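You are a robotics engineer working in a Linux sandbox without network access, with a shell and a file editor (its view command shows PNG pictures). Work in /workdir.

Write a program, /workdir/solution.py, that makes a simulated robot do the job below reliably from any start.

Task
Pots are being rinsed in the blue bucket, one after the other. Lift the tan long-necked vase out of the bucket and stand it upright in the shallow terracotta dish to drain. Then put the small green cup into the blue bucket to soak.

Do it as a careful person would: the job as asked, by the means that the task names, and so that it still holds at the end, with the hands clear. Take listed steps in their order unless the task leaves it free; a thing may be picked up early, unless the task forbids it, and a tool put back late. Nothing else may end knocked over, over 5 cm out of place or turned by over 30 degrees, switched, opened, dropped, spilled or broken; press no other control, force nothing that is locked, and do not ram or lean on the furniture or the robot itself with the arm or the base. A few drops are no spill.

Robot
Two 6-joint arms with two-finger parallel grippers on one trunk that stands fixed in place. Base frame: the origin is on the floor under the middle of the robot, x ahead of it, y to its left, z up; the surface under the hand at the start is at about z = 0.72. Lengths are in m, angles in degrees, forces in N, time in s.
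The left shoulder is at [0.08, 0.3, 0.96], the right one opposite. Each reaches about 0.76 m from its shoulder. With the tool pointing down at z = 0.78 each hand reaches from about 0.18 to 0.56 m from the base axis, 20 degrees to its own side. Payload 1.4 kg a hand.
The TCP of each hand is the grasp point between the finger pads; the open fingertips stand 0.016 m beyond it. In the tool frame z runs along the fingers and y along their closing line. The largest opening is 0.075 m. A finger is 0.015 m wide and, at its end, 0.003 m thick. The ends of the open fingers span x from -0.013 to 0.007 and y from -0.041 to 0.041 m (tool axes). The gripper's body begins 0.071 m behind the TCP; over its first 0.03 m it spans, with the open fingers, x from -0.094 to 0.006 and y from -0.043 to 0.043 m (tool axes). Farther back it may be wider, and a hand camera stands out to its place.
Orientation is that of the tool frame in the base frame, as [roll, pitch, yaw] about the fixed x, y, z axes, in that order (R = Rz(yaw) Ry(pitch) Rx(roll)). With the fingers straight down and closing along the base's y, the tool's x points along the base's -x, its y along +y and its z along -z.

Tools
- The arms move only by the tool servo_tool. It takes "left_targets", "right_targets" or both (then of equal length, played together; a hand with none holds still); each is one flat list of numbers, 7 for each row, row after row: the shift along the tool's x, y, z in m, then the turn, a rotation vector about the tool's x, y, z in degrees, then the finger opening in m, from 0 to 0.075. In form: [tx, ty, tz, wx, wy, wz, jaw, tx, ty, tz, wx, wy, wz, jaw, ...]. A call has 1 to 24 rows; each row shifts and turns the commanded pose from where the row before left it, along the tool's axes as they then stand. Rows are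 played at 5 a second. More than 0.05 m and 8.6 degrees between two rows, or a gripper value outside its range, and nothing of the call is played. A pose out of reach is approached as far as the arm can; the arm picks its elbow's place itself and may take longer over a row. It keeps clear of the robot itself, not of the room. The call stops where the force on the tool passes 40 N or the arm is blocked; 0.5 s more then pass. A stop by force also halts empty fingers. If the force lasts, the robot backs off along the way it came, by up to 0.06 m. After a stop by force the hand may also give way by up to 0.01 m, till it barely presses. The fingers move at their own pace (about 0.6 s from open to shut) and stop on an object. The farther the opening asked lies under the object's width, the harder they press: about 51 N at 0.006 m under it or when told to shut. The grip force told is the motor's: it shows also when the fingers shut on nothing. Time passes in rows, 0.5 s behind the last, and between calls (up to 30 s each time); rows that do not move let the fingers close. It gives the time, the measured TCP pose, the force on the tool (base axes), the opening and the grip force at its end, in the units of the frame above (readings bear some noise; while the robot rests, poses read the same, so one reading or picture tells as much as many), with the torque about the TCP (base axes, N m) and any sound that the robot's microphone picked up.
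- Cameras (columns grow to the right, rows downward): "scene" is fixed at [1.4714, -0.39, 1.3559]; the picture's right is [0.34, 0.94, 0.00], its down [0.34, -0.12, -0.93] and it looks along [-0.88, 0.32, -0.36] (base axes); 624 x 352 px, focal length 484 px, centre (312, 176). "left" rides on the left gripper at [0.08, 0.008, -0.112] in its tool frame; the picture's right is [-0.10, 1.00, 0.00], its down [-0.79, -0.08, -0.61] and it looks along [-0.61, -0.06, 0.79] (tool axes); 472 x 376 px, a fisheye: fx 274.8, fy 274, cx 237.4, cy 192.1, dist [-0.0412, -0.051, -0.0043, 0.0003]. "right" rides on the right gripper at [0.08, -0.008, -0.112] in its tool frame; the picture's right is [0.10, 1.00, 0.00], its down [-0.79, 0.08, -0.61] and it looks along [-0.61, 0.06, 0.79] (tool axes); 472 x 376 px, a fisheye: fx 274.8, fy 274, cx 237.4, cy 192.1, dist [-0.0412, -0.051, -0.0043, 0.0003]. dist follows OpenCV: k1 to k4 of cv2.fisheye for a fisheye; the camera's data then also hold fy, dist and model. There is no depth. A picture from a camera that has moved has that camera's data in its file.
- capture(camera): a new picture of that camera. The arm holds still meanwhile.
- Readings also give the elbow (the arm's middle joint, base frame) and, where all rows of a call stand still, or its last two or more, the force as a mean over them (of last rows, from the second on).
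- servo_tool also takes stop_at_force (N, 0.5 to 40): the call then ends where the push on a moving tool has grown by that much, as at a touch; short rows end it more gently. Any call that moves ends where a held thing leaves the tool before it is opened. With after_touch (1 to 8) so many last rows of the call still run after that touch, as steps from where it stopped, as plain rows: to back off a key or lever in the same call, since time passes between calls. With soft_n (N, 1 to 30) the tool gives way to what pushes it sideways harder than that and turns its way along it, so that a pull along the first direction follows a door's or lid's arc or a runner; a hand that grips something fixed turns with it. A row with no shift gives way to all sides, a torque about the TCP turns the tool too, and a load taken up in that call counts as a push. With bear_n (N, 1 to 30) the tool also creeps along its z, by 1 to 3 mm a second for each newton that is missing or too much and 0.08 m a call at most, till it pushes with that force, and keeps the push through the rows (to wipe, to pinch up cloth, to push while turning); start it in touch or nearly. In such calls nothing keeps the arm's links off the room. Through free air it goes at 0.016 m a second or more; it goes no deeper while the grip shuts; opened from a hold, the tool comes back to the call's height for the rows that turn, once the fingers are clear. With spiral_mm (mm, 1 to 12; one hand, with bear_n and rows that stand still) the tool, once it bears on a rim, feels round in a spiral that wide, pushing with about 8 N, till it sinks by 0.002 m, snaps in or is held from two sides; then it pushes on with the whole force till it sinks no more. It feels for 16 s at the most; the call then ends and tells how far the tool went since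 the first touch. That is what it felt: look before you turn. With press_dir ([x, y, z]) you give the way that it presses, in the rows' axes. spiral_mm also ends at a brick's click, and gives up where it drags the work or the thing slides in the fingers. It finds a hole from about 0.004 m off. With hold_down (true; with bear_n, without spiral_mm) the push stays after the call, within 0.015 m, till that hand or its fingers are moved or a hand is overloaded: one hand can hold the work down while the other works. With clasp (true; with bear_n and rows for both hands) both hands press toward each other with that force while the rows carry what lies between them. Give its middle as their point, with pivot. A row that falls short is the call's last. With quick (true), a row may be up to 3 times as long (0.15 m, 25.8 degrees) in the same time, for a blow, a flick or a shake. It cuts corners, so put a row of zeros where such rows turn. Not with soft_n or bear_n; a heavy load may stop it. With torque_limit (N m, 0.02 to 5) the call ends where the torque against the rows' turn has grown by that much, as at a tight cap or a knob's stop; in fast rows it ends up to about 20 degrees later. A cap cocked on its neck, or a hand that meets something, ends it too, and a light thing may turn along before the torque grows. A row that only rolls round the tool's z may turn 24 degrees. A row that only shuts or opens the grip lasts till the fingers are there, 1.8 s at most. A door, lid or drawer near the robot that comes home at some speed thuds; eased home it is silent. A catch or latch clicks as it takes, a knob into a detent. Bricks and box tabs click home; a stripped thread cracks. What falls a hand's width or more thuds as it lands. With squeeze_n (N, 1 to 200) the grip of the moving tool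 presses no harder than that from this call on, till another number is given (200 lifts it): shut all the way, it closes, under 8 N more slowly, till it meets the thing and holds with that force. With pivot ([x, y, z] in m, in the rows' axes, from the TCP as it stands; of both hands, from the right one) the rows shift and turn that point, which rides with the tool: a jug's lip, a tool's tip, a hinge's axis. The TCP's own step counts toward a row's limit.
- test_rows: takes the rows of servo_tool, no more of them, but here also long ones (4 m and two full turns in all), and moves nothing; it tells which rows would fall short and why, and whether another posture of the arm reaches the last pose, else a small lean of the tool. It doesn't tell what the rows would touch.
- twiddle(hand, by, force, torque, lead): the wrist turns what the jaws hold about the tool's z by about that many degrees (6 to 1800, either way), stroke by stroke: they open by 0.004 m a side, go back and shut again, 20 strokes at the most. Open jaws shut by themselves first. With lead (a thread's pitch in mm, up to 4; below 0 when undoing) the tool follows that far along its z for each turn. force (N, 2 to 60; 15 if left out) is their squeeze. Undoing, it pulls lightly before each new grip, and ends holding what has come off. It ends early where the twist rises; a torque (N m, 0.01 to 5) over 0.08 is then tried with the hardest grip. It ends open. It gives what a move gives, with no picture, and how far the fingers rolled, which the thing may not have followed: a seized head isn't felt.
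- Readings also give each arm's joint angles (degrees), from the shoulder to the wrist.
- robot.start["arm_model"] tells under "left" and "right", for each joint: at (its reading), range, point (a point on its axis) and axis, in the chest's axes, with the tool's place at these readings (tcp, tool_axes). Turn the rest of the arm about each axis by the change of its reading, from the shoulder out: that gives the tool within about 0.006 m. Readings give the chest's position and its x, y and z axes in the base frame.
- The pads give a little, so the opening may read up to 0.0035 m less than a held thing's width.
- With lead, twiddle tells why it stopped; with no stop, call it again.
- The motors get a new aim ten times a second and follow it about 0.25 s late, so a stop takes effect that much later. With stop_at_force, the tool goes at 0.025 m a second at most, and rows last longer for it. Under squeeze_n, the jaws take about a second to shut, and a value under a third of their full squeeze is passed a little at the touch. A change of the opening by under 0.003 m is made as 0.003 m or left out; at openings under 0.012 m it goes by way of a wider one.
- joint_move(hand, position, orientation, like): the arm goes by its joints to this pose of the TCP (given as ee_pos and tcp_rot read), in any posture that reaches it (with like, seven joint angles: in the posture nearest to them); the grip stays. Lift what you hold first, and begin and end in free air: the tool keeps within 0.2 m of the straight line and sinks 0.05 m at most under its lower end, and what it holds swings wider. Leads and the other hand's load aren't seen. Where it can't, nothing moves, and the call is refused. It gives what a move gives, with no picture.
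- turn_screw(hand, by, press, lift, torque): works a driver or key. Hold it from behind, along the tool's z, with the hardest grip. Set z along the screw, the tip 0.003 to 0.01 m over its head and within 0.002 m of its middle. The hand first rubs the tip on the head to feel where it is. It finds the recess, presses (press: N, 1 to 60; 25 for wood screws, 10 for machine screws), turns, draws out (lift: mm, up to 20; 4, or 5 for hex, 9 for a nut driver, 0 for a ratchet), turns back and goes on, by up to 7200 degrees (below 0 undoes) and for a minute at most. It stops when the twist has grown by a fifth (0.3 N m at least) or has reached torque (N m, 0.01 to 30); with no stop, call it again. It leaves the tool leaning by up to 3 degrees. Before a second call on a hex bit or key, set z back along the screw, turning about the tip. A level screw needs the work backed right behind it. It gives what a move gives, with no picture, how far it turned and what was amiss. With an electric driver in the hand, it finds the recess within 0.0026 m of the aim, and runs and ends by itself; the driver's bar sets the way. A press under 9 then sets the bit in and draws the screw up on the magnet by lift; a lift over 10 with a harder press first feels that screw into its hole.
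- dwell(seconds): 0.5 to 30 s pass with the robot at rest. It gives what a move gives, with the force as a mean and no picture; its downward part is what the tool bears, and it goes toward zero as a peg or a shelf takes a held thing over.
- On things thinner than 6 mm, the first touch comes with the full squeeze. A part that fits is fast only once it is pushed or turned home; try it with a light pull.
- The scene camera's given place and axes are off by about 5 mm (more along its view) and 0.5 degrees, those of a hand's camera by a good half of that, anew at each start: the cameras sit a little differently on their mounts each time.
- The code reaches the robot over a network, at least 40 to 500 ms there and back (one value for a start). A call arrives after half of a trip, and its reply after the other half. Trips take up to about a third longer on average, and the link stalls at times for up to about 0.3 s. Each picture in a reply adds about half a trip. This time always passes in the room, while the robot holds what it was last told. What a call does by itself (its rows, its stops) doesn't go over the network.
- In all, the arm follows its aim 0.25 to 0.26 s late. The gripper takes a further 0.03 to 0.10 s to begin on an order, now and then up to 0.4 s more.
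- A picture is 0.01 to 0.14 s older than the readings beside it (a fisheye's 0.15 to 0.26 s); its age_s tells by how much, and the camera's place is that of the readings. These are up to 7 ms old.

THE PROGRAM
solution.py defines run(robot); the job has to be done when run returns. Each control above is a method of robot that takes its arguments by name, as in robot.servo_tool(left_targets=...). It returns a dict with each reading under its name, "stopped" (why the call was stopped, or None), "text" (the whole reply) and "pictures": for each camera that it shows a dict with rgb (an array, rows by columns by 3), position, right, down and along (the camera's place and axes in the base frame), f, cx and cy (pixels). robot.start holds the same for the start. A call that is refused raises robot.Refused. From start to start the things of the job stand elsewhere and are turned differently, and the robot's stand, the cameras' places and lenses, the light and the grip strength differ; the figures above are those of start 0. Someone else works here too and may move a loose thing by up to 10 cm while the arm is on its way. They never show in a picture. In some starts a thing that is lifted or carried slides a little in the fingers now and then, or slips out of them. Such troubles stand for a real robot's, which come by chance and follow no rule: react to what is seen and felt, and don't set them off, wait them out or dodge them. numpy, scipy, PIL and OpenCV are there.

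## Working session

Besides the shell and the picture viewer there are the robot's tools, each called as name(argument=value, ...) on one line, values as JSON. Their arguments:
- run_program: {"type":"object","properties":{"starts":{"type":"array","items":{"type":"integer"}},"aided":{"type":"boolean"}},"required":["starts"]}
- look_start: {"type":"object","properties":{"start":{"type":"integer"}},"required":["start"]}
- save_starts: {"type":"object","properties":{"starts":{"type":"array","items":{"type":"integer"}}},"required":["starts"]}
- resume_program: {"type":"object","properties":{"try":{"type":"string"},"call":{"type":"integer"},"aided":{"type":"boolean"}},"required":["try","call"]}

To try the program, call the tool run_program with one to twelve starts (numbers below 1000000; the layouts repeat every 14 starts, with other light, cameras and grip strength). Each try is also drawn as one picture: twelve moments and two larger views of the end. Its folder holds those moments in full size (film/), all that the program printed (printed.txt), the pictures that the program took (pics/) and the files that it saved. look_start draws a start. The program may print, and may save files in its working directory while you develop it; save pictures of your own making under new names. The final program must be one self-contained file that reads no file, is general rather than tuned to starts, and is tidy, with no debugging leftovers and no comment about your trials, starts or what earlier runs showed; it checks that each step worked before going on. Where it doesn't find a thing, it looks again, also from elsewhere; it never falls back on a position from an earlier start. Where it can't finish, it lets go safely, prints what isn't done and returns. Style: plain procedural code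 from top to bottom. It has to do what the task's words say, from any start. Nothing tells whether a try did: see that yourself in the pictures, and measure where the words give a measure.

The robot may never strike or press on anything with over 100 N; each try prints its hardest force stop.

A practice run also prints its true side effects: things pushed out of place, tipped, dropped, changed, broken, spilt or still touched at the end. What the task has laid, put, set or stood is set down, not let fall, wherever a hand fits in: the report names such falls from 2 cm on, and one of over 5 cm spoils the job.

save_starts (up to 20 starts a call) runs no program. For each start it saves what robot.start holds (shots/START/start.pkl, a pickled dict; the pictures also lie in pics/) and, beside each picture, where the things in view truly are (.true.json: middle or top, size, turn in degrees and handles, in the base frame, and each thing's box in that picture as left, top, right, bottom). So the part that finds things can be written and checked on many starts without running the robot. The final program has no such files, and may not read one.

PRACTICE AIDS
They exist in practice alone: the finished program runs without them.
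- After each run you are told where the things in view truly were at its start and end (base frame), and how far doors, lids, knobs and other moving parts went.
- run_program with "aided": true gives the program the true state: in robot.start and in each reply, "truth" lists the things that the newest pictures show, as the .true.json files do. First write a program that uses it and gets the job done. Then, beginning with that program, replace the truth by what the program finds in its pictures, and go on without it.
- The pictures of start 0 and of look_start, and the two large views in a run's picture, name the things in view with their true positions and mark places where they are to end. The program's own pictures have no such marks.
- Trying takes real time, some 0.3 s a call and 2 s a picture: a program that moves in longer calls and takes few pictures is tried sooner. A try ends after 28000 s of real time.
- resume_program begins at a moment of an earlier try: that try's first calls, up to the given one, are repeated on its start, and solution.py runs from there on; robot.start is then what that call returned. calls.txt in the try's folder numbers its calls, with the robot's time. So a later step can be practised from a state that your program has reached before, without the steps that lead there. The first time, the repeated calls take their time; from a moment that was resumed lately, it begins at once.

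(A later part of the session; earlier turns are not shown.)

```bash
cd /workdir && wc -l dev/main.py dev/wrap.py && cat dev/main.py
```

```text
  768 dev/main.py
   91 dev/wrap.py
  859 total
"""Stands the vase from the bucket in the dish, then sets the cup down in the bucket."""
import cv2
import numpy as np
from scipy.ndimage import maximum_filter
from scipy.spatial.transform import Rotation

UP = np.array([0.0, 0.0, 1.0])
TABLE = 0.72
CLEAR = 1.0         # at this height an empty hand passes over the things of the job
SAG = 0.03          # how far a loaded hand may hang under its command
OPEN = 0.075
ATTEMPTS = 6

# The things are all round. Each has an outline (radius, height over its foot) and a colour: the hue,
# hue tolerance and least saturation of (log R/G, log B/G), taken against the table's colour.
BUCKET = {"outline": [(0.056, 0.0), (0.067, 0.125), (0.0695, 0.15)], "colour": (139, 35, 0.18), "floor": 0.004}
DISH = {"outline": [(0.055, 0.0), (0.077, 0.016), (0.094, 0.035), (0.091, 0.04)], "colour": (-46, 13, 0.22),
        "floor": 0.007}
CUP = {"outline": [(0.0215, 0.0), (0.0248, 0.01), (0.0247, 0.059), (0.023, 0.062)], "colour": (-98, 12, 0.2)}
VASE = {"outline": [(0.034, 0.0), (0.0485, 0.02), (0.055, 0.042), (0.056, 0.072), (0.034, 0.096), (0.0215, 0.108),
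                    (0.019, 0.12), (0.0186, 0.145), (0.0159, 0.175), (0.016, 0.198), (0.0192, 0.203), (0.018, 0.208)],
        "colour": (-49, 16, 0.18)}
NECK = {"outline": VASE["outline"][-5:], "colour": VASE["colour"], "part": True}
RIM_RADIUS, RIM_HEIGHT = BUCKET["outline"][-1]
CUP_HEIGHT = CUP["outline"][-1][1]
CARRY = RIM_HEIGHT + 0.03

# Corners of one finger (tool axes; y counts outward from its pad), of the gripper's body and of its camera.
FINGER = [(-0.008, 0, 0.018), (0.002, 0, 0.018), (0.002, 0.004, 0.018), (0.004, 0.04, -0.056), (0.006, 0, -0.066),
          (-0.07, 0, -0.066), (-0.07, 0.036, -0.066)]
BODY = [(x, y, z) for x in (-0.094, 0.008) for y in (-0.047, 0.047) for z in (-0.066, -0.16)]
CAMERA = [(0.09, y, z) for y in (-0.03, 0.03) for z in (-0.095, -0.135)]

VASE_GRIP = 0.18    # height of the grip over the vase's foot: right under the lip, which then bears the load
VASE_TILT = 60      # tilt of the fingers from straight down
CUP_GRIP = 0.055    # near the rim, so that the cup reaches the bucket's floor
CUP_TILT = 38       # at this tilt the fingers' bases and the camera's bracket let the hand deepest into the bucket
LYING_TILT = 20     # steep, so that the fingers get round the girth of a lying cup
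CUP_AHEAD = 0.004   # how far the cup's axis lies ahead of the TCP
IN_BUCKET = 0.016   # how far the TCP lies beyond the bucket's axis, to make room for the gripper's body


# ---------------------------------------------------------------- geometry

def unit(v):
    return v / (np.linalg.norm(v, axis=-1, keepdims=True) + 1e-12)


def apart(a, b):
    """The level distance between two places."""
    return np.linalg.norm(a[:2] - b[:2])


def at_height(place, z):
    return np.array([place[0], place[1], z])


def turn_between(a, b):
    """The smallest rotation that takes direction a to direction b."""
    return Rotation.align_vectors([b], [a])[0].as_matrix()


def turned(direction, degrees):
    return Rotation.from_euler("z", degrees, degrees=True).apply(direction)


def attitude(ahead, tilt, roll=0):
    """Tool axes with the fingers tilted from straight down toward a level direction; unrolled, they close level."""
    along = ahead * np.sin(np.radians(tilt)) - UP * np.cos(np.radians(tilt))
    across = Rotation.from_rotvec(np.radians(roll) * along).apply(np.cross(UP, ahead))
    return np.column_stack([np.cross(across, along), across, along])


def outward(arm, place):
    """The level direction from the arm's base to a place."""
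    return unit(at_height(place - arm["base"], 0))


def tilt_to_reach(arm, position, ahead, least, roll=0):
    """The least tilt, from the given one on, that gets the hand to a position with the elbow well bent."""
    for tilt in range(least, 81):
        wrist = position + SAG * UP + attitude(ahead, tilt, roll) @ arm["wrist"]
        if np.linalg.norm(wrist - arm["base"] - arm["shoulder_out"] * outward(arm, wrist)) < 0.95 * arm["length"]:
            break
    return tilt


# ---------------------------------------------------------------- seeing

def project(pic, points):
    c = (points - pic["position"]) @ pic["axes"].T
    rho = np.hypot(c[..., 0], c[..., 1]) + 1e-12
    angle = np.arctan2(rho, c[..., 2])
    if "dist" in pic:
        s = angle * np.polyval([*pic["dist"][::-1], 1.0], np.minimum(angle, 1.1) ** 2)
    else:
        s = np.tan(np.minimum(angle, 1.5))
    return np.stack([pic["cx"] + pic["f"] * s * c[..., 0] / rho - 0.5,
                     pic["cy"] + pic.get("fy", pic["f"]) * s * c[..., 1] / rho - 0.5], -1)


def sample(image, pixels):
    """An image's values at an (n, m, 2) array of pixels; zero outside it."""
    return cv2.remap(image, pixels.astype(np.float32), None, cv2.INTER_LINEAR)


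def prepare(raw, white):
    """A picture with its chromaticity and a mask of the pixels that can be used."""
    pic = dict(raw, rgb=raw["rgb"].astype(np.float32), axes=np.array([raw["right"], raw["down"], raw["along"]]))
    log = np.log(cv2.GaussianBlur(pic["rgb"], (0, 0), 0.7) + 6)
    pic["chroma"] = (log[..., 0] - log[..., 1]) + 1j * (log[..., 2] - log[..., 1]) - white
    pic["clipped"] = np.clip((np.exp(log[..., 0]) - 240) / 12, 0, 1)
    pic["usable"] = np.ones(log.shape[:2], np.float32)
    # How far a thing's height (m) and axis (degrees) may seem off: a hand's camera is placed by a soft arm.
    pic["slack"] = (0.02, 3.0) if "dist" in pic else (0.002, 0.1)
    if "dist" in pic:
        rows, columns = np.indices(log.shape[:2])
        pic["usable"][np.hypot(columns - pic["cx"], rows - pic["cy"]) > 0.85 * pic["f"]] = 0
    return pic


def table_colour(pic):
    """The chromaticity of the bare table: it stands for the colour cast of the camera and the light."""
    xs, ys = np.meshgrid(np.arange(0.33, 0.7, 0.005), np.arange(-0.6, 0.6, 0.005))
    pixels = project(pic, np.stack([xs, ys, np.full_like(xs, TABLE)], -1))
    columns, rows = pixels[sample(pic["usable"], pixels) > 0.99].round().astype(int).T
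    seen = pic["chroma"][rows, columns]
    for spread in (0.4, 0.12):
        seen = seen[np.abs(seen - np.median(seen.real) - 1j * np.median(seen.imag)) < spread]
    return seen.mean()


def hide(pic, points):
    """Marks the pixels that the hull of these points covers as unusable."""
    pixels = np.clip(project(pic, points.reshape(-1, 3)), -2000, 2000)
    cv2.fillConvexPoly(pic["usable"], cv2.convexHull(pixels.round().astype(np.int32)), 0)


def gripper_parts(opening):
    """Points all through the gripper's body and its two fingers, in tool axes."""
    fingers = [(np.array(FINGER) + [0, opening / 2, 0]) * [1, side, 1] for side in (-1, 1)]
    return [np.linspace(part[:, None], part[None], 7).reshape(-1, 3) for part in [np.array(BODY)] + fingers]


def likeness(pic, thing):
    """For each pixel, from 0 to 1, how much it has the thing's colour."""
    hue, tolerance, least = thing["colour"]
    # Where strong light clips the red, a pixel may be redder than it reads.
    lack = np.clip(pic["chroma"].imag / np.tan(np.radians(hue)) - pic["chroma"].real, 0, 0.3)
    colour = (pic["chroma"] + lack * pic["clipped"]) * np.exp(-1j * np.radians(hue))
    in_hue = 1 / (1 + (np.degrees(np.angle(colour)) / tolerance) ** 6)
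    return (in_hue * (0.5 + 0.5 * np.tanh((np.abs(colour) - least) / 0.05))).astype(np.float32)


def surface(thing, foot, axis=UP, step=0.008, around=16, girth=1.0):
    """Points on the thing, as rings from its foot to its top."""
    corners = np.array(thing["outline"])
    rings = [np.linspace(a, b, int(np.linalg.norm(b - a) / step) + 1, endpoint=False)
             for a, b in zip(corners, corners[1:])]
    bottom = [] if thing.get("part") else [[(0.0, corners[0, 1])]]
    radius, height = np.vstack(bottom + rings + [corners[-1:], [(0.0, corners[-1, 1])]]).T
    circle = np.outer(girth * radius, np.exp(2j * np.pi * np.arange(around) / around))
    points = np.stack([circle.real, circle.imag, np.outer(height, np.ones(around))], -1)
    return points @ turn_between(UP, axis).T + foot


def contour(thing, foot, axis, eye):
    """Points on the thing's contour as the eye sees it, and the outward normals there."""
    grid = surface(thing, foot, axis, 0.003, 96)
    beside = np.roll(grid, -1, 1)
    normal = unit(np.cross(beside[1:] - grid[:-1], grid[1:] - beside[:-1]))
    facing = np.sum(normal * (eye - grid[:-1]), -1) > 0
    on_ring = facing[1:] != facing[:-1]
    on_side = (facing != np.roll(facing, 1, 1)) & (np.linalg.norm(grid[1:] - grid[:-1], axis=-1) < 0.0031)
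    a = np.vstack([grid[1:-1][on_ring], grid[:-1][on_side]])
    b = np.vstack([beside[1:-1][on_ring], grid[1:][on_side]])
    away = np.vstack([(normal[1:] + normal[:-1])[on_ring], normal[on_side]])
    normals = unit(np.cross(b - a, a - eye))
    return (a + b) / 2, normals * np.sign(np.sum(normals * away, -1, keepdims=True))


def edges(pic, like, points, normals, reach):
    """Seeks the edge along each normal; gives its offset (pixels), its sharpness, what is in view, a pixel's size."""
    pixel = 0.001 / (np.linalg.norm(project(pic, points + 0.001 * normals) - project(pic, points), axis=-1) + 1e-6)
    steps = np.arange(-reach - 4, reach + 4.1, 0.5)
    pixels = project(pic, points[:, None] + normals[:, None] * np.outer(pixel, steps)[..., None])
    values = np.lib.stride_tricks.sliding_window_view(sample(like, pixels), 17, 1)
    clear = np.lib.stride_tricks.sliding_window_view(sample(pic["usable"], pixels) > 0.99, 17, 1).all(-1)
    drop = (values[..., :8].mean(-1) - values[..., 9:].mean(-1)) * clear
    best = np.argmax(drop * (1 - 0.3 * np.abs(steps[8:-8]) / reach), 1)
    each = np.arange(len(points))
    # The edge lies where the colour is halfway between that inside and that outside.
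    rgb = sample(pic["rgb"], pixels)[each[:, None], best[:, None] + np.arange(17)]
    inner, outer = rgb[:, :4].mean(1, keepdims=True), rgb[:, -4:].mean(1, keepdims=True)
    share = np.sum((rgb - outer) * (inner - outer), -1) / (np.sum((inner - outer) ** 2, -1) + 1)
    offset = steps[best + 8] + 0.5 * np.clip(share[:, 4:-4], 0, 1).sum(1) - 2.25
    return offset, drop[each, best], clear[:, clear.shape[1] // 2], pixel


def fit(pic, thing, foot, axis=UP):
    """Fits the thing's contour to a picture; gives its pose and how much of its edge and its inside agree."""
    like = likeness(pic, thing)
    middle = (thing["outline"][0][1] + thing["outline"][-1][1]) / 2
    centre = foot + middle * axis
    prior = np.array([0.03, 0.03, pic["slack"][0], *np.radians([pic["slack"][1], pic["slack"][1], 20])]) ** -2.0
    state = np.zeros(6)
    for reach in (10, 10, 7, 5, 4, 3, 3, 3):
        now = Rotation.from_rotvec(state[3:]).apply(axis)
        points, normals = contour(thing, centre + state[:3] - middle * now, now, pic["position"])
        if len(points) < 10:
            return None
        offset, sharp, clear, pixel = edges(pic, like, points, normals, reach)
        slope = np.hstack([normals, np.cross(points - centre - state[:3], normals)]) / pixel[:, None]
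        change = np.zeros(6)
        for _ in range(5):
            miss = offset - slope @ change
            weight = np.clip(2 * sharp - 0.4, 0, 1) / (1 + (miss / max(0.3 * reach, 1.3)) ** 2) ** 2 / 9
            stiffness = slope.T @ (slope * weight[:, None]) + np.diag(prior)
            change = np.linalg.solve(stiffness, slope.T @ (weight * offset) - prior * state)
        state += change
    now = Rotation.from_rotvec(state[3:]).apply(axis)
    foot = centre + state[:3] - middle * now
    body = project(pic, surface(thing, foot, now, girth=0.75))
    in_view = sample(pic["usable"], body)
    return {"foot": foot, "axis": now,
            "edge": np.sum((sharp > 0.3) & (np.abs(miss) < 1.5)) / max(clear.sum(), 0.3 * len(clear)),
            "fill": np.sum(sample(like, body) * in_view) / max(in_view.sum(), 0.3 * in_view.size),
            "doubt": np.sqrt(np.trace(np.linalg.inv(stiffness)[:3, :3]))}


def best_fit(fits):
    """The best of the fits that are to be trusted, or None."""
    sound = [seen for seen in fits if seen and seen["edge"] > 0.33 and seen["fill"] > 0.4
             and seen["edge"] + seen["fill"] > 0.85 and seen["doubt"] < 0.012]
    return max(sound, key=lambda seen: seen["edge"] * seen["fill"], default=None)


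def find(pic, thing, near=None, within=0.16, axis=UP):
    """Searches a picture for the thing, near a place or all over the table; gives its fit, or None."""
    like = likeness(pic, thing) * pic["usable"]
    body = surface(thing, np.zeros(3), axis, 0.015, 10, 0.85).reshape(-1, 3)
    step = 0.004 if within < 0.06 else 0.01
    if near is None:
        low, high = (0.2, -0.55, TABLE - surface(thing, np.zeros(3), axis)[..., 2].min()), (0.85, 0.6)
    else:
        low, high = near - [within, within, 0], near + within
    xs, ys = np.meshgrid(np.arange(low[0], high[0], step), np.arange(low[1], high[1], step))
    feet = np.stack([xs, ys, np.full_like(xs, low[2])], -1).reshape(-1, 3)
    pixels = project(pic, feet[:, None] + body)
    score = sample(like, pixels).mean(1) / np.maximum(sample(pic["usable"], pixels).mean(1), 0.3)
    peaks = np.flatnonzero((score == maximum_filter(score.reshape(xs.shape), 7).ravel()) & (score > 0.12))
    fits = []
    for peak in peaks[np.argsort(-score[peaks])][:4]:
        # A partly hidden thing fills many places equally well: its edge decides among them.
        points, normals = (a[::3] for a in contour(thing, feet[peak], axis, pic["position"]))
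        shifts = feet[score > 0.08] - feet[peak]
        shifts = shifts[np.linalg.norm(shifts, axis=1) < max(0.05, 1.5 * thing["outline"][-1][0])]
        inner, outer = (sample(like, project(pic, shifts[:, None] + points + side * 0.7 * step * normals))
                        for side in (-1, 1))
        fits.append(fit(pic, thing, feet[peak] + shifts[np.argmax((inner - 1.5 * outer).sum(1))], axis))
    return best_fit(fits)


def find_vase(pic, near=None):
    """Searches for the vase by its neck: where it was, in the bucket, and wherever else it may stand."""
    neck = None if near is None else find(pic, NECK, near, 0.04)
    for thing in (BUCKET, VASE):
        seen = None if neck else find(pic, thing, near)
        if seen:
            neck = find(pic, NECK, seen["foot"] + BUCKET["floor"] * UP, 0.04)
    return neck


def find_cup(pic):
    """Searches for the cup standing and, unless that fits well, lying on its side in any direction."""
    fits = [find(pic, CUP)]
    if fits[0] is None or fits[0]["edge"] < 0.75:
        fits += [find(pic, CUP, axis=turned([1.0, 0.0, 0.0], degrees)) for degrees in range(0, 360, 24)]
    return best_fit(fits)


def scene_picture(arm):
    return prepare(arm["robot"].capture(camera="scene")["pictures"]["scene"], arm["scene_white"])


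def hand_picture(arm):
    """A picture from the hand's camera, with the hand's known slant taken out and its own gripper masked."""
< truncated lines 292-427 >
...art(seen, foot) > (0.07 if stage == 0 else 0.025):
            break
        foot = seen
        if np.linalg.norm(foot + offset - arm["position"]) < 0.005:
            shut_jaw(arm)
            arm["held"], arm["hang"] = thing, arm["rotation"].T @ np.column_stack([foot - arm["position"], axis])
            arm["source"] = at_height(foot + offset, arm["position"][2] - held_length(arm)), held_length(arm), stance
            if holds(arm):
                return True
            set_jaw(arm, OPEN)
            break
    move(arm, at_height(arm["position"], foot[2] + stops[0][0][2]), arm["stance"], 0.02)
    return False


def held_pose(arm):
    """The foot and the axis of the held thing."""
    foot, axis = (arm["rotation"] @ arm["hang"]).T
    return arm["position"] + foot, axis


def held_length(arm):
    """How far the held thing reaches under the TCP."""
    return arm["position"][2] - surface(arm["held"], *held_pose(arm))[..., 2].min()


def climb(arm, z, sound=lambda: True):
    """Rises straight up in short steps, so that sag and friction do not take the hand aside, while all is sound."""
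    start = arm["position"]
    for _ in range(40):
        height = arm["position"][2]
        if height > z - 0.004:
            return True
        under_way = height > start[2] + 0.012
        ran = move(arm, at_height(start, min(z, height + (0.025 if under_way else 0.008))), arm["stance"], 0.015)
        if not ran or (under_way and not sound()):
            break
    return False


def lift(arm, watch, most_slide):
    """Lifts the held thing higher than the bucket's rim, watching it; stops where it slides too far or is lost."""
    ground, length, _ = arm["source"]

    def sound():
        if holds(arm):
            watch(arm)
        return holds(arm) and held_length(arm) < length + most_slide

    return all(climb(arm, ground[2] + CARRY + held_length(arm), sound) for _ in range(2))


def lower(arm, position, stance):
    """Lowers the hand toward a position until it is borne from below; gives how far above that was, or None."""
    for _ in range(45):
        height = arm["position"][2]
        if not holds(arm):
            break
        step = np.clip(0.6 * (height - position[2] - 0.01), 0.005, 0.025)
        move(arm, at_height(position, height - step), stance, 0.015)
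        if height - arm["position"][2] < 0.4 * step and arm["aim"][0][2] < arm["position"][2] - 0.004:
            return arm["position"][2] - position[2]
    return None


def let_go(arm):
    """Opens the fingers, which hold nothing or a thing that stands, and takes them off it upward."""
    set_jaw(arm, OPEN)
    move(arm, arm["position"] + 0.09 * UP - 0.04 * arm["stance"][0], arm["stance"], 0.02)


def put_back(arm):
    """Sets the held thing down where it was taken from."""
    ground, _, stance = arm["source"]
    if apart(ground, arm["position"]) > 0.025:
        high = ground + (CARRY + held_length(arm)) * UP
        climb(arm, high[2])
        settle(arm, high, stance, pace=0.02)
    lower(arm, ground + held_length(arm) * UP, stance)
    let_go(arm)


# ---------------------------------------------------------------- the vase

def grasp_vase(arm, vase, dish):
    def look(foot):
        neck = find_vase(hand_picture(arm), foot)
        return neck and neck["foot"] + VASE_GRIP * (neck["axis"] - UP)

    # The tilt has to stay the same all the way, for the vase to stay upright.
    tilt = max(tilt_to_reach(arm, at_height(place, TABLE + 0.38), outward(arm, place), VASE_TILT)
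               for place in (vase, dish))
    stages = [(0.09, 0.085, 15), (0.05, 0.02, 0)]
    return grasp(arm, VASE, vase, UP, look, VASE_GRIP * UP, (outward(arm, vase), tilt), stages)


def watch_vase(arm):
    """Measures how far the held vase has slid, by where its colour ends at the lip."""
    pic = hand_picture(arm)
    foot, axis = held_pose(arm)
    gripped = foot + ((arm["position"] - foot) @ axis) * axis
    aside = unit(np.cross(pic["position"] - gripped, axis))
    radius, height = VASE["outline"][-1]
    overs = np.arange(-0.006, height - VASE_GRIP + 0.007, 0.0005)
    front = gripped + radius * np.cross(axis, aside) + np.outer(overs, axis)
    strip = front[:, None] + np.outer(np.linspace(-0.005, 0.005, 7), aside)
    like = sample(likeness(pic, VASE) * pic["usable"], project(pic, strip)).mean(1)
    drop = np.convolve(like, [-1] * 8 + [1] * 8, "valid") / 8
    if drop.max() > 0.5:
        foot = gripped + (overs[7 + drop.argmax()] - height) * axis
        arm["hang"][:, 0] = (foot - arm["position"]) @ arm["rotation"]


def stand_vase(arm, dish, dish_in_scene):
    """Carries the lifted vase over the dish, following it if it is moved, and lowers it; tells whether it stands."""
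    ground, _, (_, tilt) = arm["source"]
    floor = ground[2] + DISH["floor"] - BUCKET["floor"]
    for over in (CARRY, 0.065):
        for _ in range(3):
            settle(arm, at_height(dish, floor + over + held_length(arm)), (outward(arm, dish), tilt), 0.008, 0.02)
            if not holds(arm):
                return False
            watch_vase(arm)
            pic = scene_picture(arm)
            hide(pic, surface(VASE, *held_pose(arm), girth=1.4))
            seen = dish_in_scene and find(pic, DISH, dish_in_scene["foot"])
            if not seen or apart(seen["foot"], dish_in_scene["foot"]) < 0.015:
                break
            dish, dish_in_scene = dish + seen["foot"] - dish_in_scene["foot"], seen
    short = lower(arm, at_height(dish, floor + held_length(arm)), (outward(arm, dish), tilt))
    return short is not None and short < 0.015


def vase_in_dish(arm, place):
    """Looks whether the vase stands upright on the floor of the dish at a place."""
    pic = view(arm, place)
    neck = find_vase(pic, at_height(place, TABLE + DISH["floor"]))
    if neck is None:
        return False
    hide(pic, surface(VASE, neck["foot"], neck["axis"]))
    dish = find(pic, DISH, at_height(place, TABLE))
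    if dish is None:
        return False
    aside = np.cross(neck["foot"] + VASE_GRIP * neck["axis"] - dish["foot"], dish["axis"])
    return np.linalg.norm(aside) < 0.035 and neck["axis"] @ dish["axis"] > np.cos(np.radians(10))


def drain_vase(arm):
    """Lifts the vase out of the bucket and stands it in the dish; tells whether it stands there."""
    last_place = None
    for _ in range(ATTEMPTS):
        dish = locate(arm, lambda pic: find(pic, DISH))
        vase = locate(arm, lambda pic: find_vase(pic, last_place) or find_vase(pic))
        if dish is None or vase is None:
            return False
        seen = find(view(arm, dish), DISH, at_height(dish, TABLE))
        if seen is None:
            continue
        dish = level_by(arm, seen)
        dish_in_scene = find(scene_picture(arm), DISH, at_height(dish, TABLE), 0.07)
        if not grasp_vase(arm, vase, dish):
            continue
        lifted = lift(arm, watch_vase, 0.035)
        if not (lifted and stand_vase(arm, dish, dish_in_scene)) and holds(arm):
            put_back(arm)
            continue
        last_place = at_height(arm["position"], TABLE + DISH["floor"])
        let_go(arm)
        if lifted and vase_in_dish(arm, last_place):
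            return True
    return False


# ---------------------------------------------------------------- the cup

def hand_points(rotation):
    """Points all through the open hand with its camera, from the TCP, in base axes."""
    return np.vstack([*gripper_parts(OPEN), CAMERA]) @ rotation.T


def standing_grip(arm, foot, ahead):
    """Offset, stance and stages for taking the standing cup near its rim."""
    offset = CUP_GRIP * UP - CUP_AHEAD * ahead
    stance = ahead, tilt_to_reach(arm, foot + offset, ahead, CUP_TILT)
    return offset, stance, [(0.07, 0.135, 10), (0.015, 0.045, 0)]


def lying_grip(arm, foot, axis, ahead):
    """Offset, stance and stages for taking the lying cup across its girth, with the fingertips just off the table."""
    offset, tilt = CUP_HEIGHT / 2 * axis, LYING_TILT
    for _ in range(3):
        x, y, _ = axis @ attitude(ahead, tilt)
        roll = np.degrees(np.arctan(y / x))
        tilt = tilt_to_reach(arm, foot + offset, ahead, LYING_TILT, roll)
    rotation = attitude(ahead, tilt, roll)
    over = max(0.006, -hand_points(rotation)[:, 2].min() - 0.022)
    # Taken toward its far end, it will hang low and in the middle of the bucket.
    offset = offset - 0.007 * np.sign(x) * axis + over * UP
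    stages = [(way * np.sin(np.radians(tilt)), way * np.cos(np.radians(tilt)), 0) for way in (0.15, 0.055)]
    return offset, (ahead, tilt, roll), stages


def grasp_cup(arm, cup, bucket):
    """Takes the cup, standing or lying, from a side where the hand keeps off the bucket; tells whether it is held."""
    seen = find_cup(view(arm, cup))
    if seen is None:
        return False
    standing = seen["axis"][2] > 0.7
    cup, axis = (level_by(arm, seen), UP) if standing else (seen["foot"], unit(at_height(seen["axis"], 0)))

    def look(foot):
        pic = hand_picture(arm)
        seen = find(pic, CUP, foot, 0.03, axis)
        if seen is None or seen["edge"] < 0.55 or seen["axis"] @ axis < np.cos(np.radians(15)):
            return None
        return level_by(arm, seen) if standing else seen["foot"] + CUP_HEIGHT / 2 * (seen["axis"] - axis)

    def grip(degrees):
        ahead = turned(outward(arm, cup), degrees)
        return standing_grip(arm, cup, ahead) if standing else lying_grip(arm, cup, axis, ahead)

    def merit(degrees):
        """How well the hand keeps off the bucket when it faces so far aside; a deep grip, straight out, is best."""
        offset, stance, stages = grip(degrees)
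        way = np.linspace(0 * UP, stages[0][1] * UP - stages[0][0] * stance[0], 6)
        hand = (hand_points(attitude(*stance))[:, None] + cup + offset + way).reshape(-1, 3)
        gap = np.maximum(np.linalg.norm((hand - bucket)[:, :2], axis=1) - RIM_RADIUS, hand[:, 2] - TABLE - RIM_HEIGHT)
        return min(gap.min(), 0.02) - 0.0002 * abs(degrees) - offset[2]

    return grasp(arm, CUP, cup, axis, look, *grip(max(range(-60, 61, 10), key=merit)))


def watch_cup(arm):
    """Measures anew how the held cup hangs, for it may slide; gives the picture, with the cup masked."""
    pic = hand_picture(arm)
    foot, axis = held_pose(arm)
    seen = best_fit([fit(pic, CUP, foot - slide * UP, axis) for slide in (0, 0.012, 0.024)])
    if seen:
        arm["hang"] = arm["rotation"].T @ np.column_stack([seen["foot"] - arm["position"], seen["axis"]])
    hide(pic, surface(CUP, *held_pose(arm), girth=1.1))
    return pic


def enter_bucket(arm, bucket):
    """Brings the held cup into the bucket's mouth stage by stage, looking anew at each; gives the bucket, or None."""
    stages = [(0.06, 0.04), (0.0, 0.025), (0.0, -0.035)]
    stage = 0
    for _ in range(10):
        back, over = stages[stage]
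        ahead = outward(arm, bucket)
        position = bucket + (IN_BUCKET - back) * ahead + (RIM_HEIGHT + over + max(held_length(arm), CUP_GRIP)) * UP
        if stage == 0:
            climb(arm, min(position[2], arm["position"][2] + 0.08))
        settle(arm, position, (ahead, CUP_TILT), 0.008, 0.03)
        seen = holds(arm) and find(watch_cup(arm), BUCKET, bucket)
        if not seen:
            return None
        # The held cup lies midway between the fingers: what it seems to lie aside is the camera's error.
        seen = level_by(arm, seen) - (arm["hang"][1] @ [1, CUP_HEIGHT / 2]) * arm["rotation"][:, 1]
        moved, bucket = apart(seen, bucket), seen
        if moved > (0.04, 0.02, 0.02)[stage]:
            stage = 0
        elif stage == len(stages) - 1:
            return bucket
        else:
            stage += 1
    return None


def sink_cup(arm, bucket):
    """Sets the held cup down in the bucket and takes the hand out; it keeps the cup where it gets no depth."""
    for most_short in (0.015, 0.015, 0.035):
        bucket = enter_bucket(arm, bucket)
        if bucket is None:
            break
        ahead = outward(arm, bucket)
        place = bucket + IN_BUCKET * ahead + (BUCKET["floor"] + max(held_length(arm), CUP_GRIP)) * UP
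        short = lower(arm, place, (ahead, CUP_TILT))
        if short is not None and short < most_short:
            set_jaw(arm, arm["opening"] + 0.006)
        climb(arm, bucket[2] + RIM_HEIGHT + 0.04)
        if not holds(arm):
            break


def cup_in_bucket(arm, place):
    """Looks into the bucket at a place for the cup's colour, from nearer and nearer."""
    for back in (0.065, 0.03, 0.0):
        pic = view(arm, place, back)
        bucket = find(pic, BUCKET, at_height(place, TABLE))
        if bucket:
            inside = project(pic, surface(BUCKET, bucket["foot"], bucket["axis"], girth=0.45)[:10])
            if sample(likeness(pic, CUP) * pic["usable"], inside).mean() > 0.05:
                return True
    return False


def soak_cup(arm):
    """Puts the cup into the bucket; tells whether it is seen there."""
    for _ in range(ATTEMPTS):
        bucket = locate(arm, lambda pic: find(pic, BUCKET))
        if bucket is None:
            return False
        cup = locate(arm, find_cup)
        if cup is None or apart(cup, bucket) < RIM_RADIUS:
            return cup_in_bucket(arm, bucket)
        if grasp_cup(arm, cup, bucket) and lift(arm, watch_cup, 0.011):
            sink_cup(arm, bucket)
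            if not holds(arm) and cup_in_bucket(arm, bucket):
                return True
        if holds(arm):
            put_back(arm)
        park(arm)
    return False


# ---------------------------------------------------------------- the job

def new_arm(robot, name):
    start = robot.start
    model = start["arm_model"][name]
    base, shoulder, _, elbow, wrist = np.array(model["point"][:5])
    arm = {"robot": robot, "name": name, "jaw": OPEN, "slant": np.eye(3), "stance": (np.array([1.0, 0.0, 0.0]), 0),
           "base": at_height(base, shoulder[2]) + start["chest position"], "shoulder_out": apart(shoulder, base),
           "length": np.linalg.norm(elbow - shoulder) + np.linalg.norm(wrist - elbow),
           "wrist": np.array(model["tool_axes"]) @ (wrist - model["tcp"])}
    take_readings(arm, start)
    arm["aim"] = arm["position"], arm["rotation"]
    pic = prepare(start["pictures"][name], 0)
    for part in gripper_parts(arm["opening"]):
        hide(pic, part @ arm["rotation"].T + arm["position"])
    arm["white"] = table_colour(pic)
    arm["scene_white"] = table_colour(prepare(start["pictures"]["scene"], 0))
    return arm


def run(robot):
    left, right = new_arm(robot, "left"), new_arm(robot, "right")
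    drained = drain_vase(left)
    park(left)
    if not drained:
        print("Not done: the vase is not standing in the dish, and the cup is not in the bucket.")
        return
    soaked = soak_cup(right)
    park(right)
    print("Done." if soaked else "Not done: the vase stands in the dish, but the cup is not seen in the bucket.")
```

```bash
cd /workdir && cat dev/wrap.py && cat dev/tr && cat dev/ev.py && cat dev/t_lib.py && ls runs | tail -30
```

```text
# ======== development logging (not part of the final program) ========
import pickle as _pk, sys as _sys, traceback as _tb
_LOG=[]; _OUT=[]; _CUR={'pic':None,'T':{}}
_N={'long-necked vase':'vase','small slop tub':'tub','terracotta dish':'dish','green cup':'cup'}
def _chain():
    f=_sys._getframe(2); n=[]
    while f and f.f_code.co_name!='run':
        if not f.f_code.co_name.startswith(('_','<')) and f.f_code.co_name not in ('play','command','move','g','drain_vase','soak_cup','hand_picture','scene_picture','sound','look'): n.append(f.f_code.co_name)
        f=f.f_back
    return '/'.join(n[::-1])
def _tr(r):
    s=''
    for t in r.get('truth') or []:
        n=_N.get(t['name'])
        if n:
            v=(tuple(t['centre']),t['tilt'],t['foot_top_z'][0])
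            if _CUR['T'].get(n)!=v: s+=' %s(%.3f %.3f z%.3f t%d)'%(n,*v[0][:2],v[2],v[1])
            _CUR['T'][n]=v
    return s
class _Proxy:
    def __init__(s,r): s.r=r; s.start=r.start; s.Refused=r.Refused; s.n=0; _OUT.append('start'+_tr(r.start))
    def servo_tool(s,**k):
        r=s.r.servo_tool(**k); s.n+=1
        h='left' if 'left_targets' in k else 'right'
        arm=_sys._getframe(1).f_locals.get('arm')
        p=np.array(r[h+'_ee_pos']); b=(arm['aim'][0]-p)*1000 if arm else p*0
        ex=[l for l in r['text'].split('\n') if ':' not in l or not l.startswith(('left','right','t:','chest'))]
        _OUT.append('%3d %5.1f %-44s %s %.3f %.3f %.3f lag %3.0f %3.0f %3.0f o%.4f Fz%.0f%s%s%s'%(s.n,r['t'],_chain(),h[0],*p,*b,r[h+'_opening'],r[h+'_wrist_force'][2],_tr(r),' STOP '+str(r['stopped']) if r['stopped'] else '',' TEXT '+str(ex) if ex else ''))
        return r
    def capture(s,**k):
        r=s.r.capture(**k); s.n+=1; _CUR['n']=s.n; _CUR['cam']=k['camera']
        _OUT.append('%3d       %-44s capture %s%s'%(s.n,_chain(),k['camera'],_tr(r)))
        return r
    def __getattr__(s,a):
        def f(**k):
            r=getattr(s.r,a)(**k); s.n+=1; _OUT.append('%3d %s %s'%(s.n,a,r['text'][:300] if a=='test_rows' else '')); return r
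        return f
def _name(thing):
    return next((k for k,v in globals().items() if v is thing and k.isupper()),'?')
def _wrap(fn):
    def g(pic,thing,*a,**k):
        top=not _CUR.get('in'); _CUR['in']=True
        try: r=fn(pic,thing,*a,**k)
        finally:
            if top: _CUR['in']=False
        if top:
            n=_name(thing); t=_CUR['T'].get({'BUCKET':'tub','NECK':'vase','BELLY':'vase'}.get(n,n.lower()))
            H=thing['outline'][-1][1]
            if r: _OUT.append('            %s %s: %s err %s ax %s e%.2f f%.2f d%.1f'%(fn.__name__,n,r['foot'].round(3),((r['foot']+r['axis']*H/2-t[0])*1000).round() if t else '',np.degrees(r['axis'][:2]).round(1) if r['axis'][2]>0.7 else 'LYING'+str(r['axis'].round(2)),r['edge'],r['fill'],r['doubt']*1000))
            else: _OUT.append('            %s %s: NONE'%(fn.__name__,n))
            _LOG.append(dict(n=_CUR.get('n'),cam=_CUR.get('cam'),fn=fn.__name__,thing=n,args=(a,k),res=r,truth=dict(_CUR['T']),chain=_chain(),
                pic={x:(y.astype(np.uint8) if x in('rgb','usable') else y) for x,y in pic.items() if x!='chroma'},white=_CUR.get('white')))
        return r
    return g
find=_wrap(find)
_fc=find_cup
def _find_cup(pic,thing): return _fc(pic)
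_find_cup.__name__='find_cup'
_fcw=_wrap(_find_cup)
def find_cup(pic): return _fcw(pic,CUP)
def _ret(fn):
    def _g(*a,**k):
        r=fn(*a,**k)
        _OUT.append('         => %s %s'%(fn.__name__,np.round(r,3) if isinstance(r,(np.ndarray,float)) else r))
        return r
    return _g
for _n in ('grasp','lift','lower','stand_vase','vase_in_dish','cup_in_bucket','enter_bucket','locate','drain_vase','soak_cup','level_by'):
    if _n in globals(): globals()[_n]=_ret(globals()[_n])
_wg=watch_cup; _wv=watch_vase; _bf=best_fit
def best_fit(fits):
    r=_bf(fits); _CUR['fits']=fits; _CUR['best']=r
    return r
def watch_vase(arm):
    h=arm['hang'].copy(); _wv(arm)
    _OUT.append('            grip VASE len %.4f %s'%(held_length(arm),'NOFIT?' if (h==arm['hang']).all() else ''))
def watch_cup(arm):
    thing=CUP; pic=_wg(arm); b=_CUR['best']; f,a=held_pose(arm)
    _OUT.append('            grip %s len %.4f ax %s %s'%(_name(thing),held_length(arm),np.degrees(a[:2]).round(1),'e%.2f f%.2f d%.1f'%(b['edge'],b['fill'],b['doubt']*1000) if b else 'NOFIT '+str([(round(x['edge'],2),round(x['fill'],2)) for x in _CUR['fits'] if x])))
    return pic
_prep=prepare
def prepare(raw,white):
    _CUR['white']=white
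    return _prep(raw,white)
_run=run
def run(robot):
    try: _run(_Proxy(robot))
    except Exception:
        _OUT.append(_tb.format_exc()); print(_tb.format_exc()[-600:])
    open('trace.txt','w').write('\n'.join(_OUT)+'\n'); _pk.dump(_LOG,open('log.pkl','wb'))
#!/bin/sh
sed 's/  */ /g' /workdir/runs/$1/trace.txt | grep -v -E "capture (left|right|scene)$" | cut -c1-${2:-140}
import re,sys,glob
for f in sorted(sum([glob.glob(a+'/trace.txt') for a in sys.argv[1:]],[]),key=lambda s:(s.split('_')[0],int(re.findall(r'start(\d+)',s)[0]))):
    prev={};out=[];held=None;last=None
    for l in open(f):
        m=re.match(r'\s*(\d+)\s+([\d.]+) (\S+)\s+([lr]) ([-\d.]+) ([-\d.]+) ([-\d.]+) lag.*? o([\d.]+)',l)
        n=l.split()[0] if l.split() else ''
        for k,x,y,z,t in re.findall(r'(\w+)\(([-\d.]+) ([-\d.]+) z([-\d.]+) t(\d+)\)',l):
            v=tuple(map(float,(x,y,z,t)))
            grip=m and float(m[8])<0.0525 and float(m[8])>0.02 and ((m[4]=='l')==(k=='vase')) and k in('vase','cup')
            if grip:
                d=float(m[7])-v[2]
                if last and last[0]==k and (abs(d-last[1])>0.005 or abs(v[3]-last[2])>4): out.append('%s:%s slide %.0f t%d z%.3f'%(n,k,(d-last[1])*1000,v[3],v[2]))
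                last=(k,d,v[3])
            else:
                if last and last[0]==k: last=None
                if k in prev and (((v[0]-prev[k][0])**2+(v[1]-prev[k][1])**2)**.5>0.008 or abs(v[2]-prev[k][2])>0.006): out.append('%s:%s moved %.0f %.0f %.0f t%d'%(n,k,*[(a-b)*1000 for a,b in zip(v[:3],prev[k])],v[3]))
            prev[k]=v
        if 'STOP' in l: out.append(n+':STOP')
    d=((prev['vase'][0]-prev['dish'][0])**2+(prev['vase'][1]-prev['dish'][1])**2)**.5
    print(f.split('/')[1],'off %.0f'%(d*1000),'; '.join(out))

def _cup(r,name='green cup'):
    c=[t for t in r.get('truth') or [] if t['name']==name]
    return np.array(c[0]['centre']) if c else np.full(3,np.nan)
class _P:
    def __init__(s,r): s.r=r; s.start=r.start; s.last=r.start
    def servo_tool(s,**k): s.last=s.r.servo_tool(**k); return s.last
    def capture(s,**k): return s.r.capture(**k)
def _arm(robot,name,jaw,stance):
    y=0.3 if name=='left' else -0.3
    arm={'robot':_P(robot),'name':name,'jaw':jaw,'slant':np.eye(3),'stance':stance,'base':np.array([0.06,y,0.96]),'shoulder_out':0.02,
         'length':np.hypot(0.119,0.2357)+np.hypot(0.2421,0.0706),'wrist':np.array([-0.042,0,-0.2407])}
    take_readings(arm,robot.start); arm['aim']=arm['position'],arm['rotation']
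    return arm
def _show(arm,tag,n=5,thing='green cup'):
    r=arm['robot'].last; h=arm['name']; p=arm['position']
    o=[_cup(r,thing)]+[_cup(arm['robot'].capture(camera='scene'),thing) for i in range(n)]
    print(tag,r.get('t'),p.round(3),'J',np.round(r.get(h+'_joint angles',[0]*7))[[1,3,4]],'STOP' if r.get('stopped') else '',' '.join('%.0f/%.0f'%((c-p)[:2]@outward(arm,p)[:2]*1000,(c-p)[2]*1000) for c in o))
018_start34
018_start35
018_start36
018_start37
018_start38
019_start16
019_start37
020_start37
021_start37
022_start37
023_start37
024_start37
025_start37
026_start16
026_start37
027_start37
028_start37
029_start37
030_start37
031_start37
032_start37
033_start37
034_start22
034_start23
034_start28
034_start30
034_start32
034_start33
035_start23
036_start23
```

```bash
cd /workdir && sed -n 288,430p dev/main.py
```

```text
    pic = prepare(arm["robot"].capture(camera=arm["name"])["pictures"][arm["name"]], arm["white"])
    upright = arm["rotation"] @ arm["slant"].T @ arm["rotation"].T
    pic["position"] = arm["position"] + upright.T @ (pic["position"] - arm["position"])
    pic["axes"] = pic["axes"] @ upright
    for part in gripper_parts(arm["opening"]):
        hide(pic, part @ arm["rotation"].T + arm["position"])
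    return pic


def level_by(arm, seen):
    """Takes a standing thing's axis for the true vertical and corrects the hand's reading; gives the thing's foot."""
    upright = turn_between(seen["axis"], UP)
    arm["slant"] = arm["slant"] @ arm["rotation"].T @ upright @ arm["rotation"]
    arm["rotation"] = upright @ arm["rotation"]
    return arm["position"] + upright @ (seen["foot"] - arm["position"])


# ---------------------------------------------------------------- moving
# A stance is the level direction that the hand faces, the least tilt of its fingers and, if any, their roll.

def take_readings(arm, reply):
    name = arm["name"]
    arm["position"] = np.array(reply[name + "_ee_pos"])
    arm["rotation"] = Rotation.from_euler("xyz", reply[name + "_tcp_rot"], degrees=True).as_matrix() @ arm["slant"]
    arm["opening"] = reply[name + "_opening"]


def play(arm, rows, **options):
    """Plays rows; tells whether they all ran."""
    for first in range(0, len(rows), 24):
        targets = [float(value) for row in rows[first:first + 24] for value in (*row, arm["jaw"])]
        reply = arm["robot"].servo_tool(**{arm["name"] + "_targets": targets}, **options)
        take_readings(arm, reply)
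        if reply["stopped"]:
            arm["aim"] = arm["position"], arm["rotation"] @ arm["slant"].T
            return False
    return True


def move(arm, position, stance, pace=0.04):
    """Shifts the command, by at most pace (m) a row, by what the hand lacks of a pose: so the sag is carried along."""
    start, start_rotation = arm["aim"]
    lack = attitude(stance[0], tilt_to_reach(arm, position, *stance), *stance[2:]) @ arm["rotation"].T
    arm["aim"] = position + lack @ (start - arm["position"]), lack @ start_rotation
    arm["stance"] = stance
    shift = start_rotation.T @ (arm["aim"][0] - start)
    turn = start_rotation.T @ Rotation.from_matrix(lack).as_rotvec()
    count = int(1.5 * max(np.linalg.norm(shift) / pace, np.linalg.norm(turn) / (3.2 * pace))) + 1
    share = np.linspace(0, 1, count + 1)
    share = share * share * (3 - 2 * share)
    rows = [[*Rotation.from_rotvec(-a * turn).apply(shift * (b - a)), *np.degrees(turn * (b - a))]
            for a, b in zip(share, share[1:])]
    return play(arm, rows + [[0] * 6])


def settle(arm, position, stance, tolerance=0.004, pace=0.04):
    """Moves to a pose and corrects for friction and sag; it does not push on against something in the way."""
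    corrected = 0
    for _ in range(5):
        if not move(arm, position, stance, pace):
            return
        miss = np.linalg.norm(position - arm["position"])
        corrected += miss
        if miss < tolerance or corrected > 0.05:
            return


def set_jaw(arm, opening):
    if opening != arm["jaw"]:
        arm["jaw"] = opening
        play(arm, [[0] * 6] * 4)


def shut_jaw(arm):
    """Shuts the fingers softly, so as not to jolt what they meet, and then squeezes."""
    arm["jaw"] = 0
    for squeeze in (3, 200):
        play(arm, [[0] * 6] * 4, squeeze_n=squeeze)


def travel(arm, position, stance):
    """Takes the empty hand to a pose, crossing the table at a height that is clear of the things."""
    if apart(position, arm["position"]) > 0.04:
        for place, place_stance in ((arm["position"], arm["stance"]), (position, stance)):
            if place[2] < CLEAR - 0.02:
                move(arm, at_height(place, CLEAR), place_stance)
    settle(arm, position, stance, 0.008)


def park(arm):
    """Withdraws the hand upward and toward its own side."""
    ahead = unit(np.array([1.0, 0.3 * np.sign(arm["base"][1]), 0.0]))
    travel(arm, at_height(arm["base"] + 0.25 * ahead, CLEAR + 0.02), (ahead, 35))


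def view(arm, place, back=0.13):
    """Takes the empty hand to where its camera looks down on a place; gives the picture."""
    ahead = outward(arm, place)
    travel(arm, at_height(place - back * ahead, CLEAR), (ahead, 25))
    set_jaw(arm, OPEN)
    return hand_picture(arm)


def locate(arm, search):
    """Searches the scene camera's picture, then the hand camera's from several lookouts; gives a foot, or None."""
    seen = search(scene_picture(arm))
    side = np.sign(arm["base"][1])
    for x, y in ((0.6, 0.2), (0.52, 0.0), (0.42, 0.15), (0.45, 0.35), (0.62, 0.35)):
        seen = seen or search(view(arm, np.array([x, side * y, TABLE])))
    if seen is None:
        park(arm)
        seen = search(scene_picture(arm))
    return seen and seen["foot"]


# ---------------------------------------------------------------- handling

def holds(arm):
    return arm["jaw"] == 0 and arm["opening"] > 0.02


def grasp(arm, thing, foot, axis, look, offset, stance, stages):
    """Closes in on a thing stage by stage, looking anew at each, and grips it; tells whether it is held.

    The offset leads from the thing's foot to the grip. A stage tells how far back from the grip and how far over it
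    the hand stops, and how much less it tilts there. Where the thing has gone, the hand backs off.
    """
    ahead, tilt, *roll = stance
    stops = [(offset - back * ahead + over * UP, (ahead, tilt - less, *roll)) for back, over, less in stages]
    travel(arm, foot + stops[0][0], stops[0][1])
    set_jaw(arm, OPEN)
    for stage, (stop, stop_stance) in enumerate(stops + [(offset, stance)] * 3):
        if stage > 0:
            settle(arm, foot + stop, stop_stance, 0.005 if stage < len(stops) else 0.003, 0.02)
        seen = look(foot)
        if seen is None or apart(seen, foot) > (0.07 if stage == 0 else 0.025):
            break
        foot = seen
        if np.linalg.norm(foot + offset - arm["position"]) < 0.005:
            shut_jaw(arm)
            arm["held"], arm["hang"] = thing, arm["rotation"].T @ np.column_stack([foot - arm["position"], axis])
            arm["source"] = at_height(foot + offset, arm["position"][2] - held_length(arm)), held_length(arm), stance
            if holds(arm):
```

```bash
cd /workdir && sed -i "s|^VASE_GRIP = 0.18 .*|VASE_GRIP = 0.18    # height of the grip over the vase's foot: near the lip, so that the hand stays over the bucket|" dev/main.py && grep -n "^VASE_GRIP" dev/main.py && cp dev/main.py dev/main_v4.py && cat dev/main.py dev/wrap.py > solution.py
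```

```text
34:VASE_GRIP = 0.18    # height of the grip over the vase's foot: near the lip, so that the hand stays over the bucket
```

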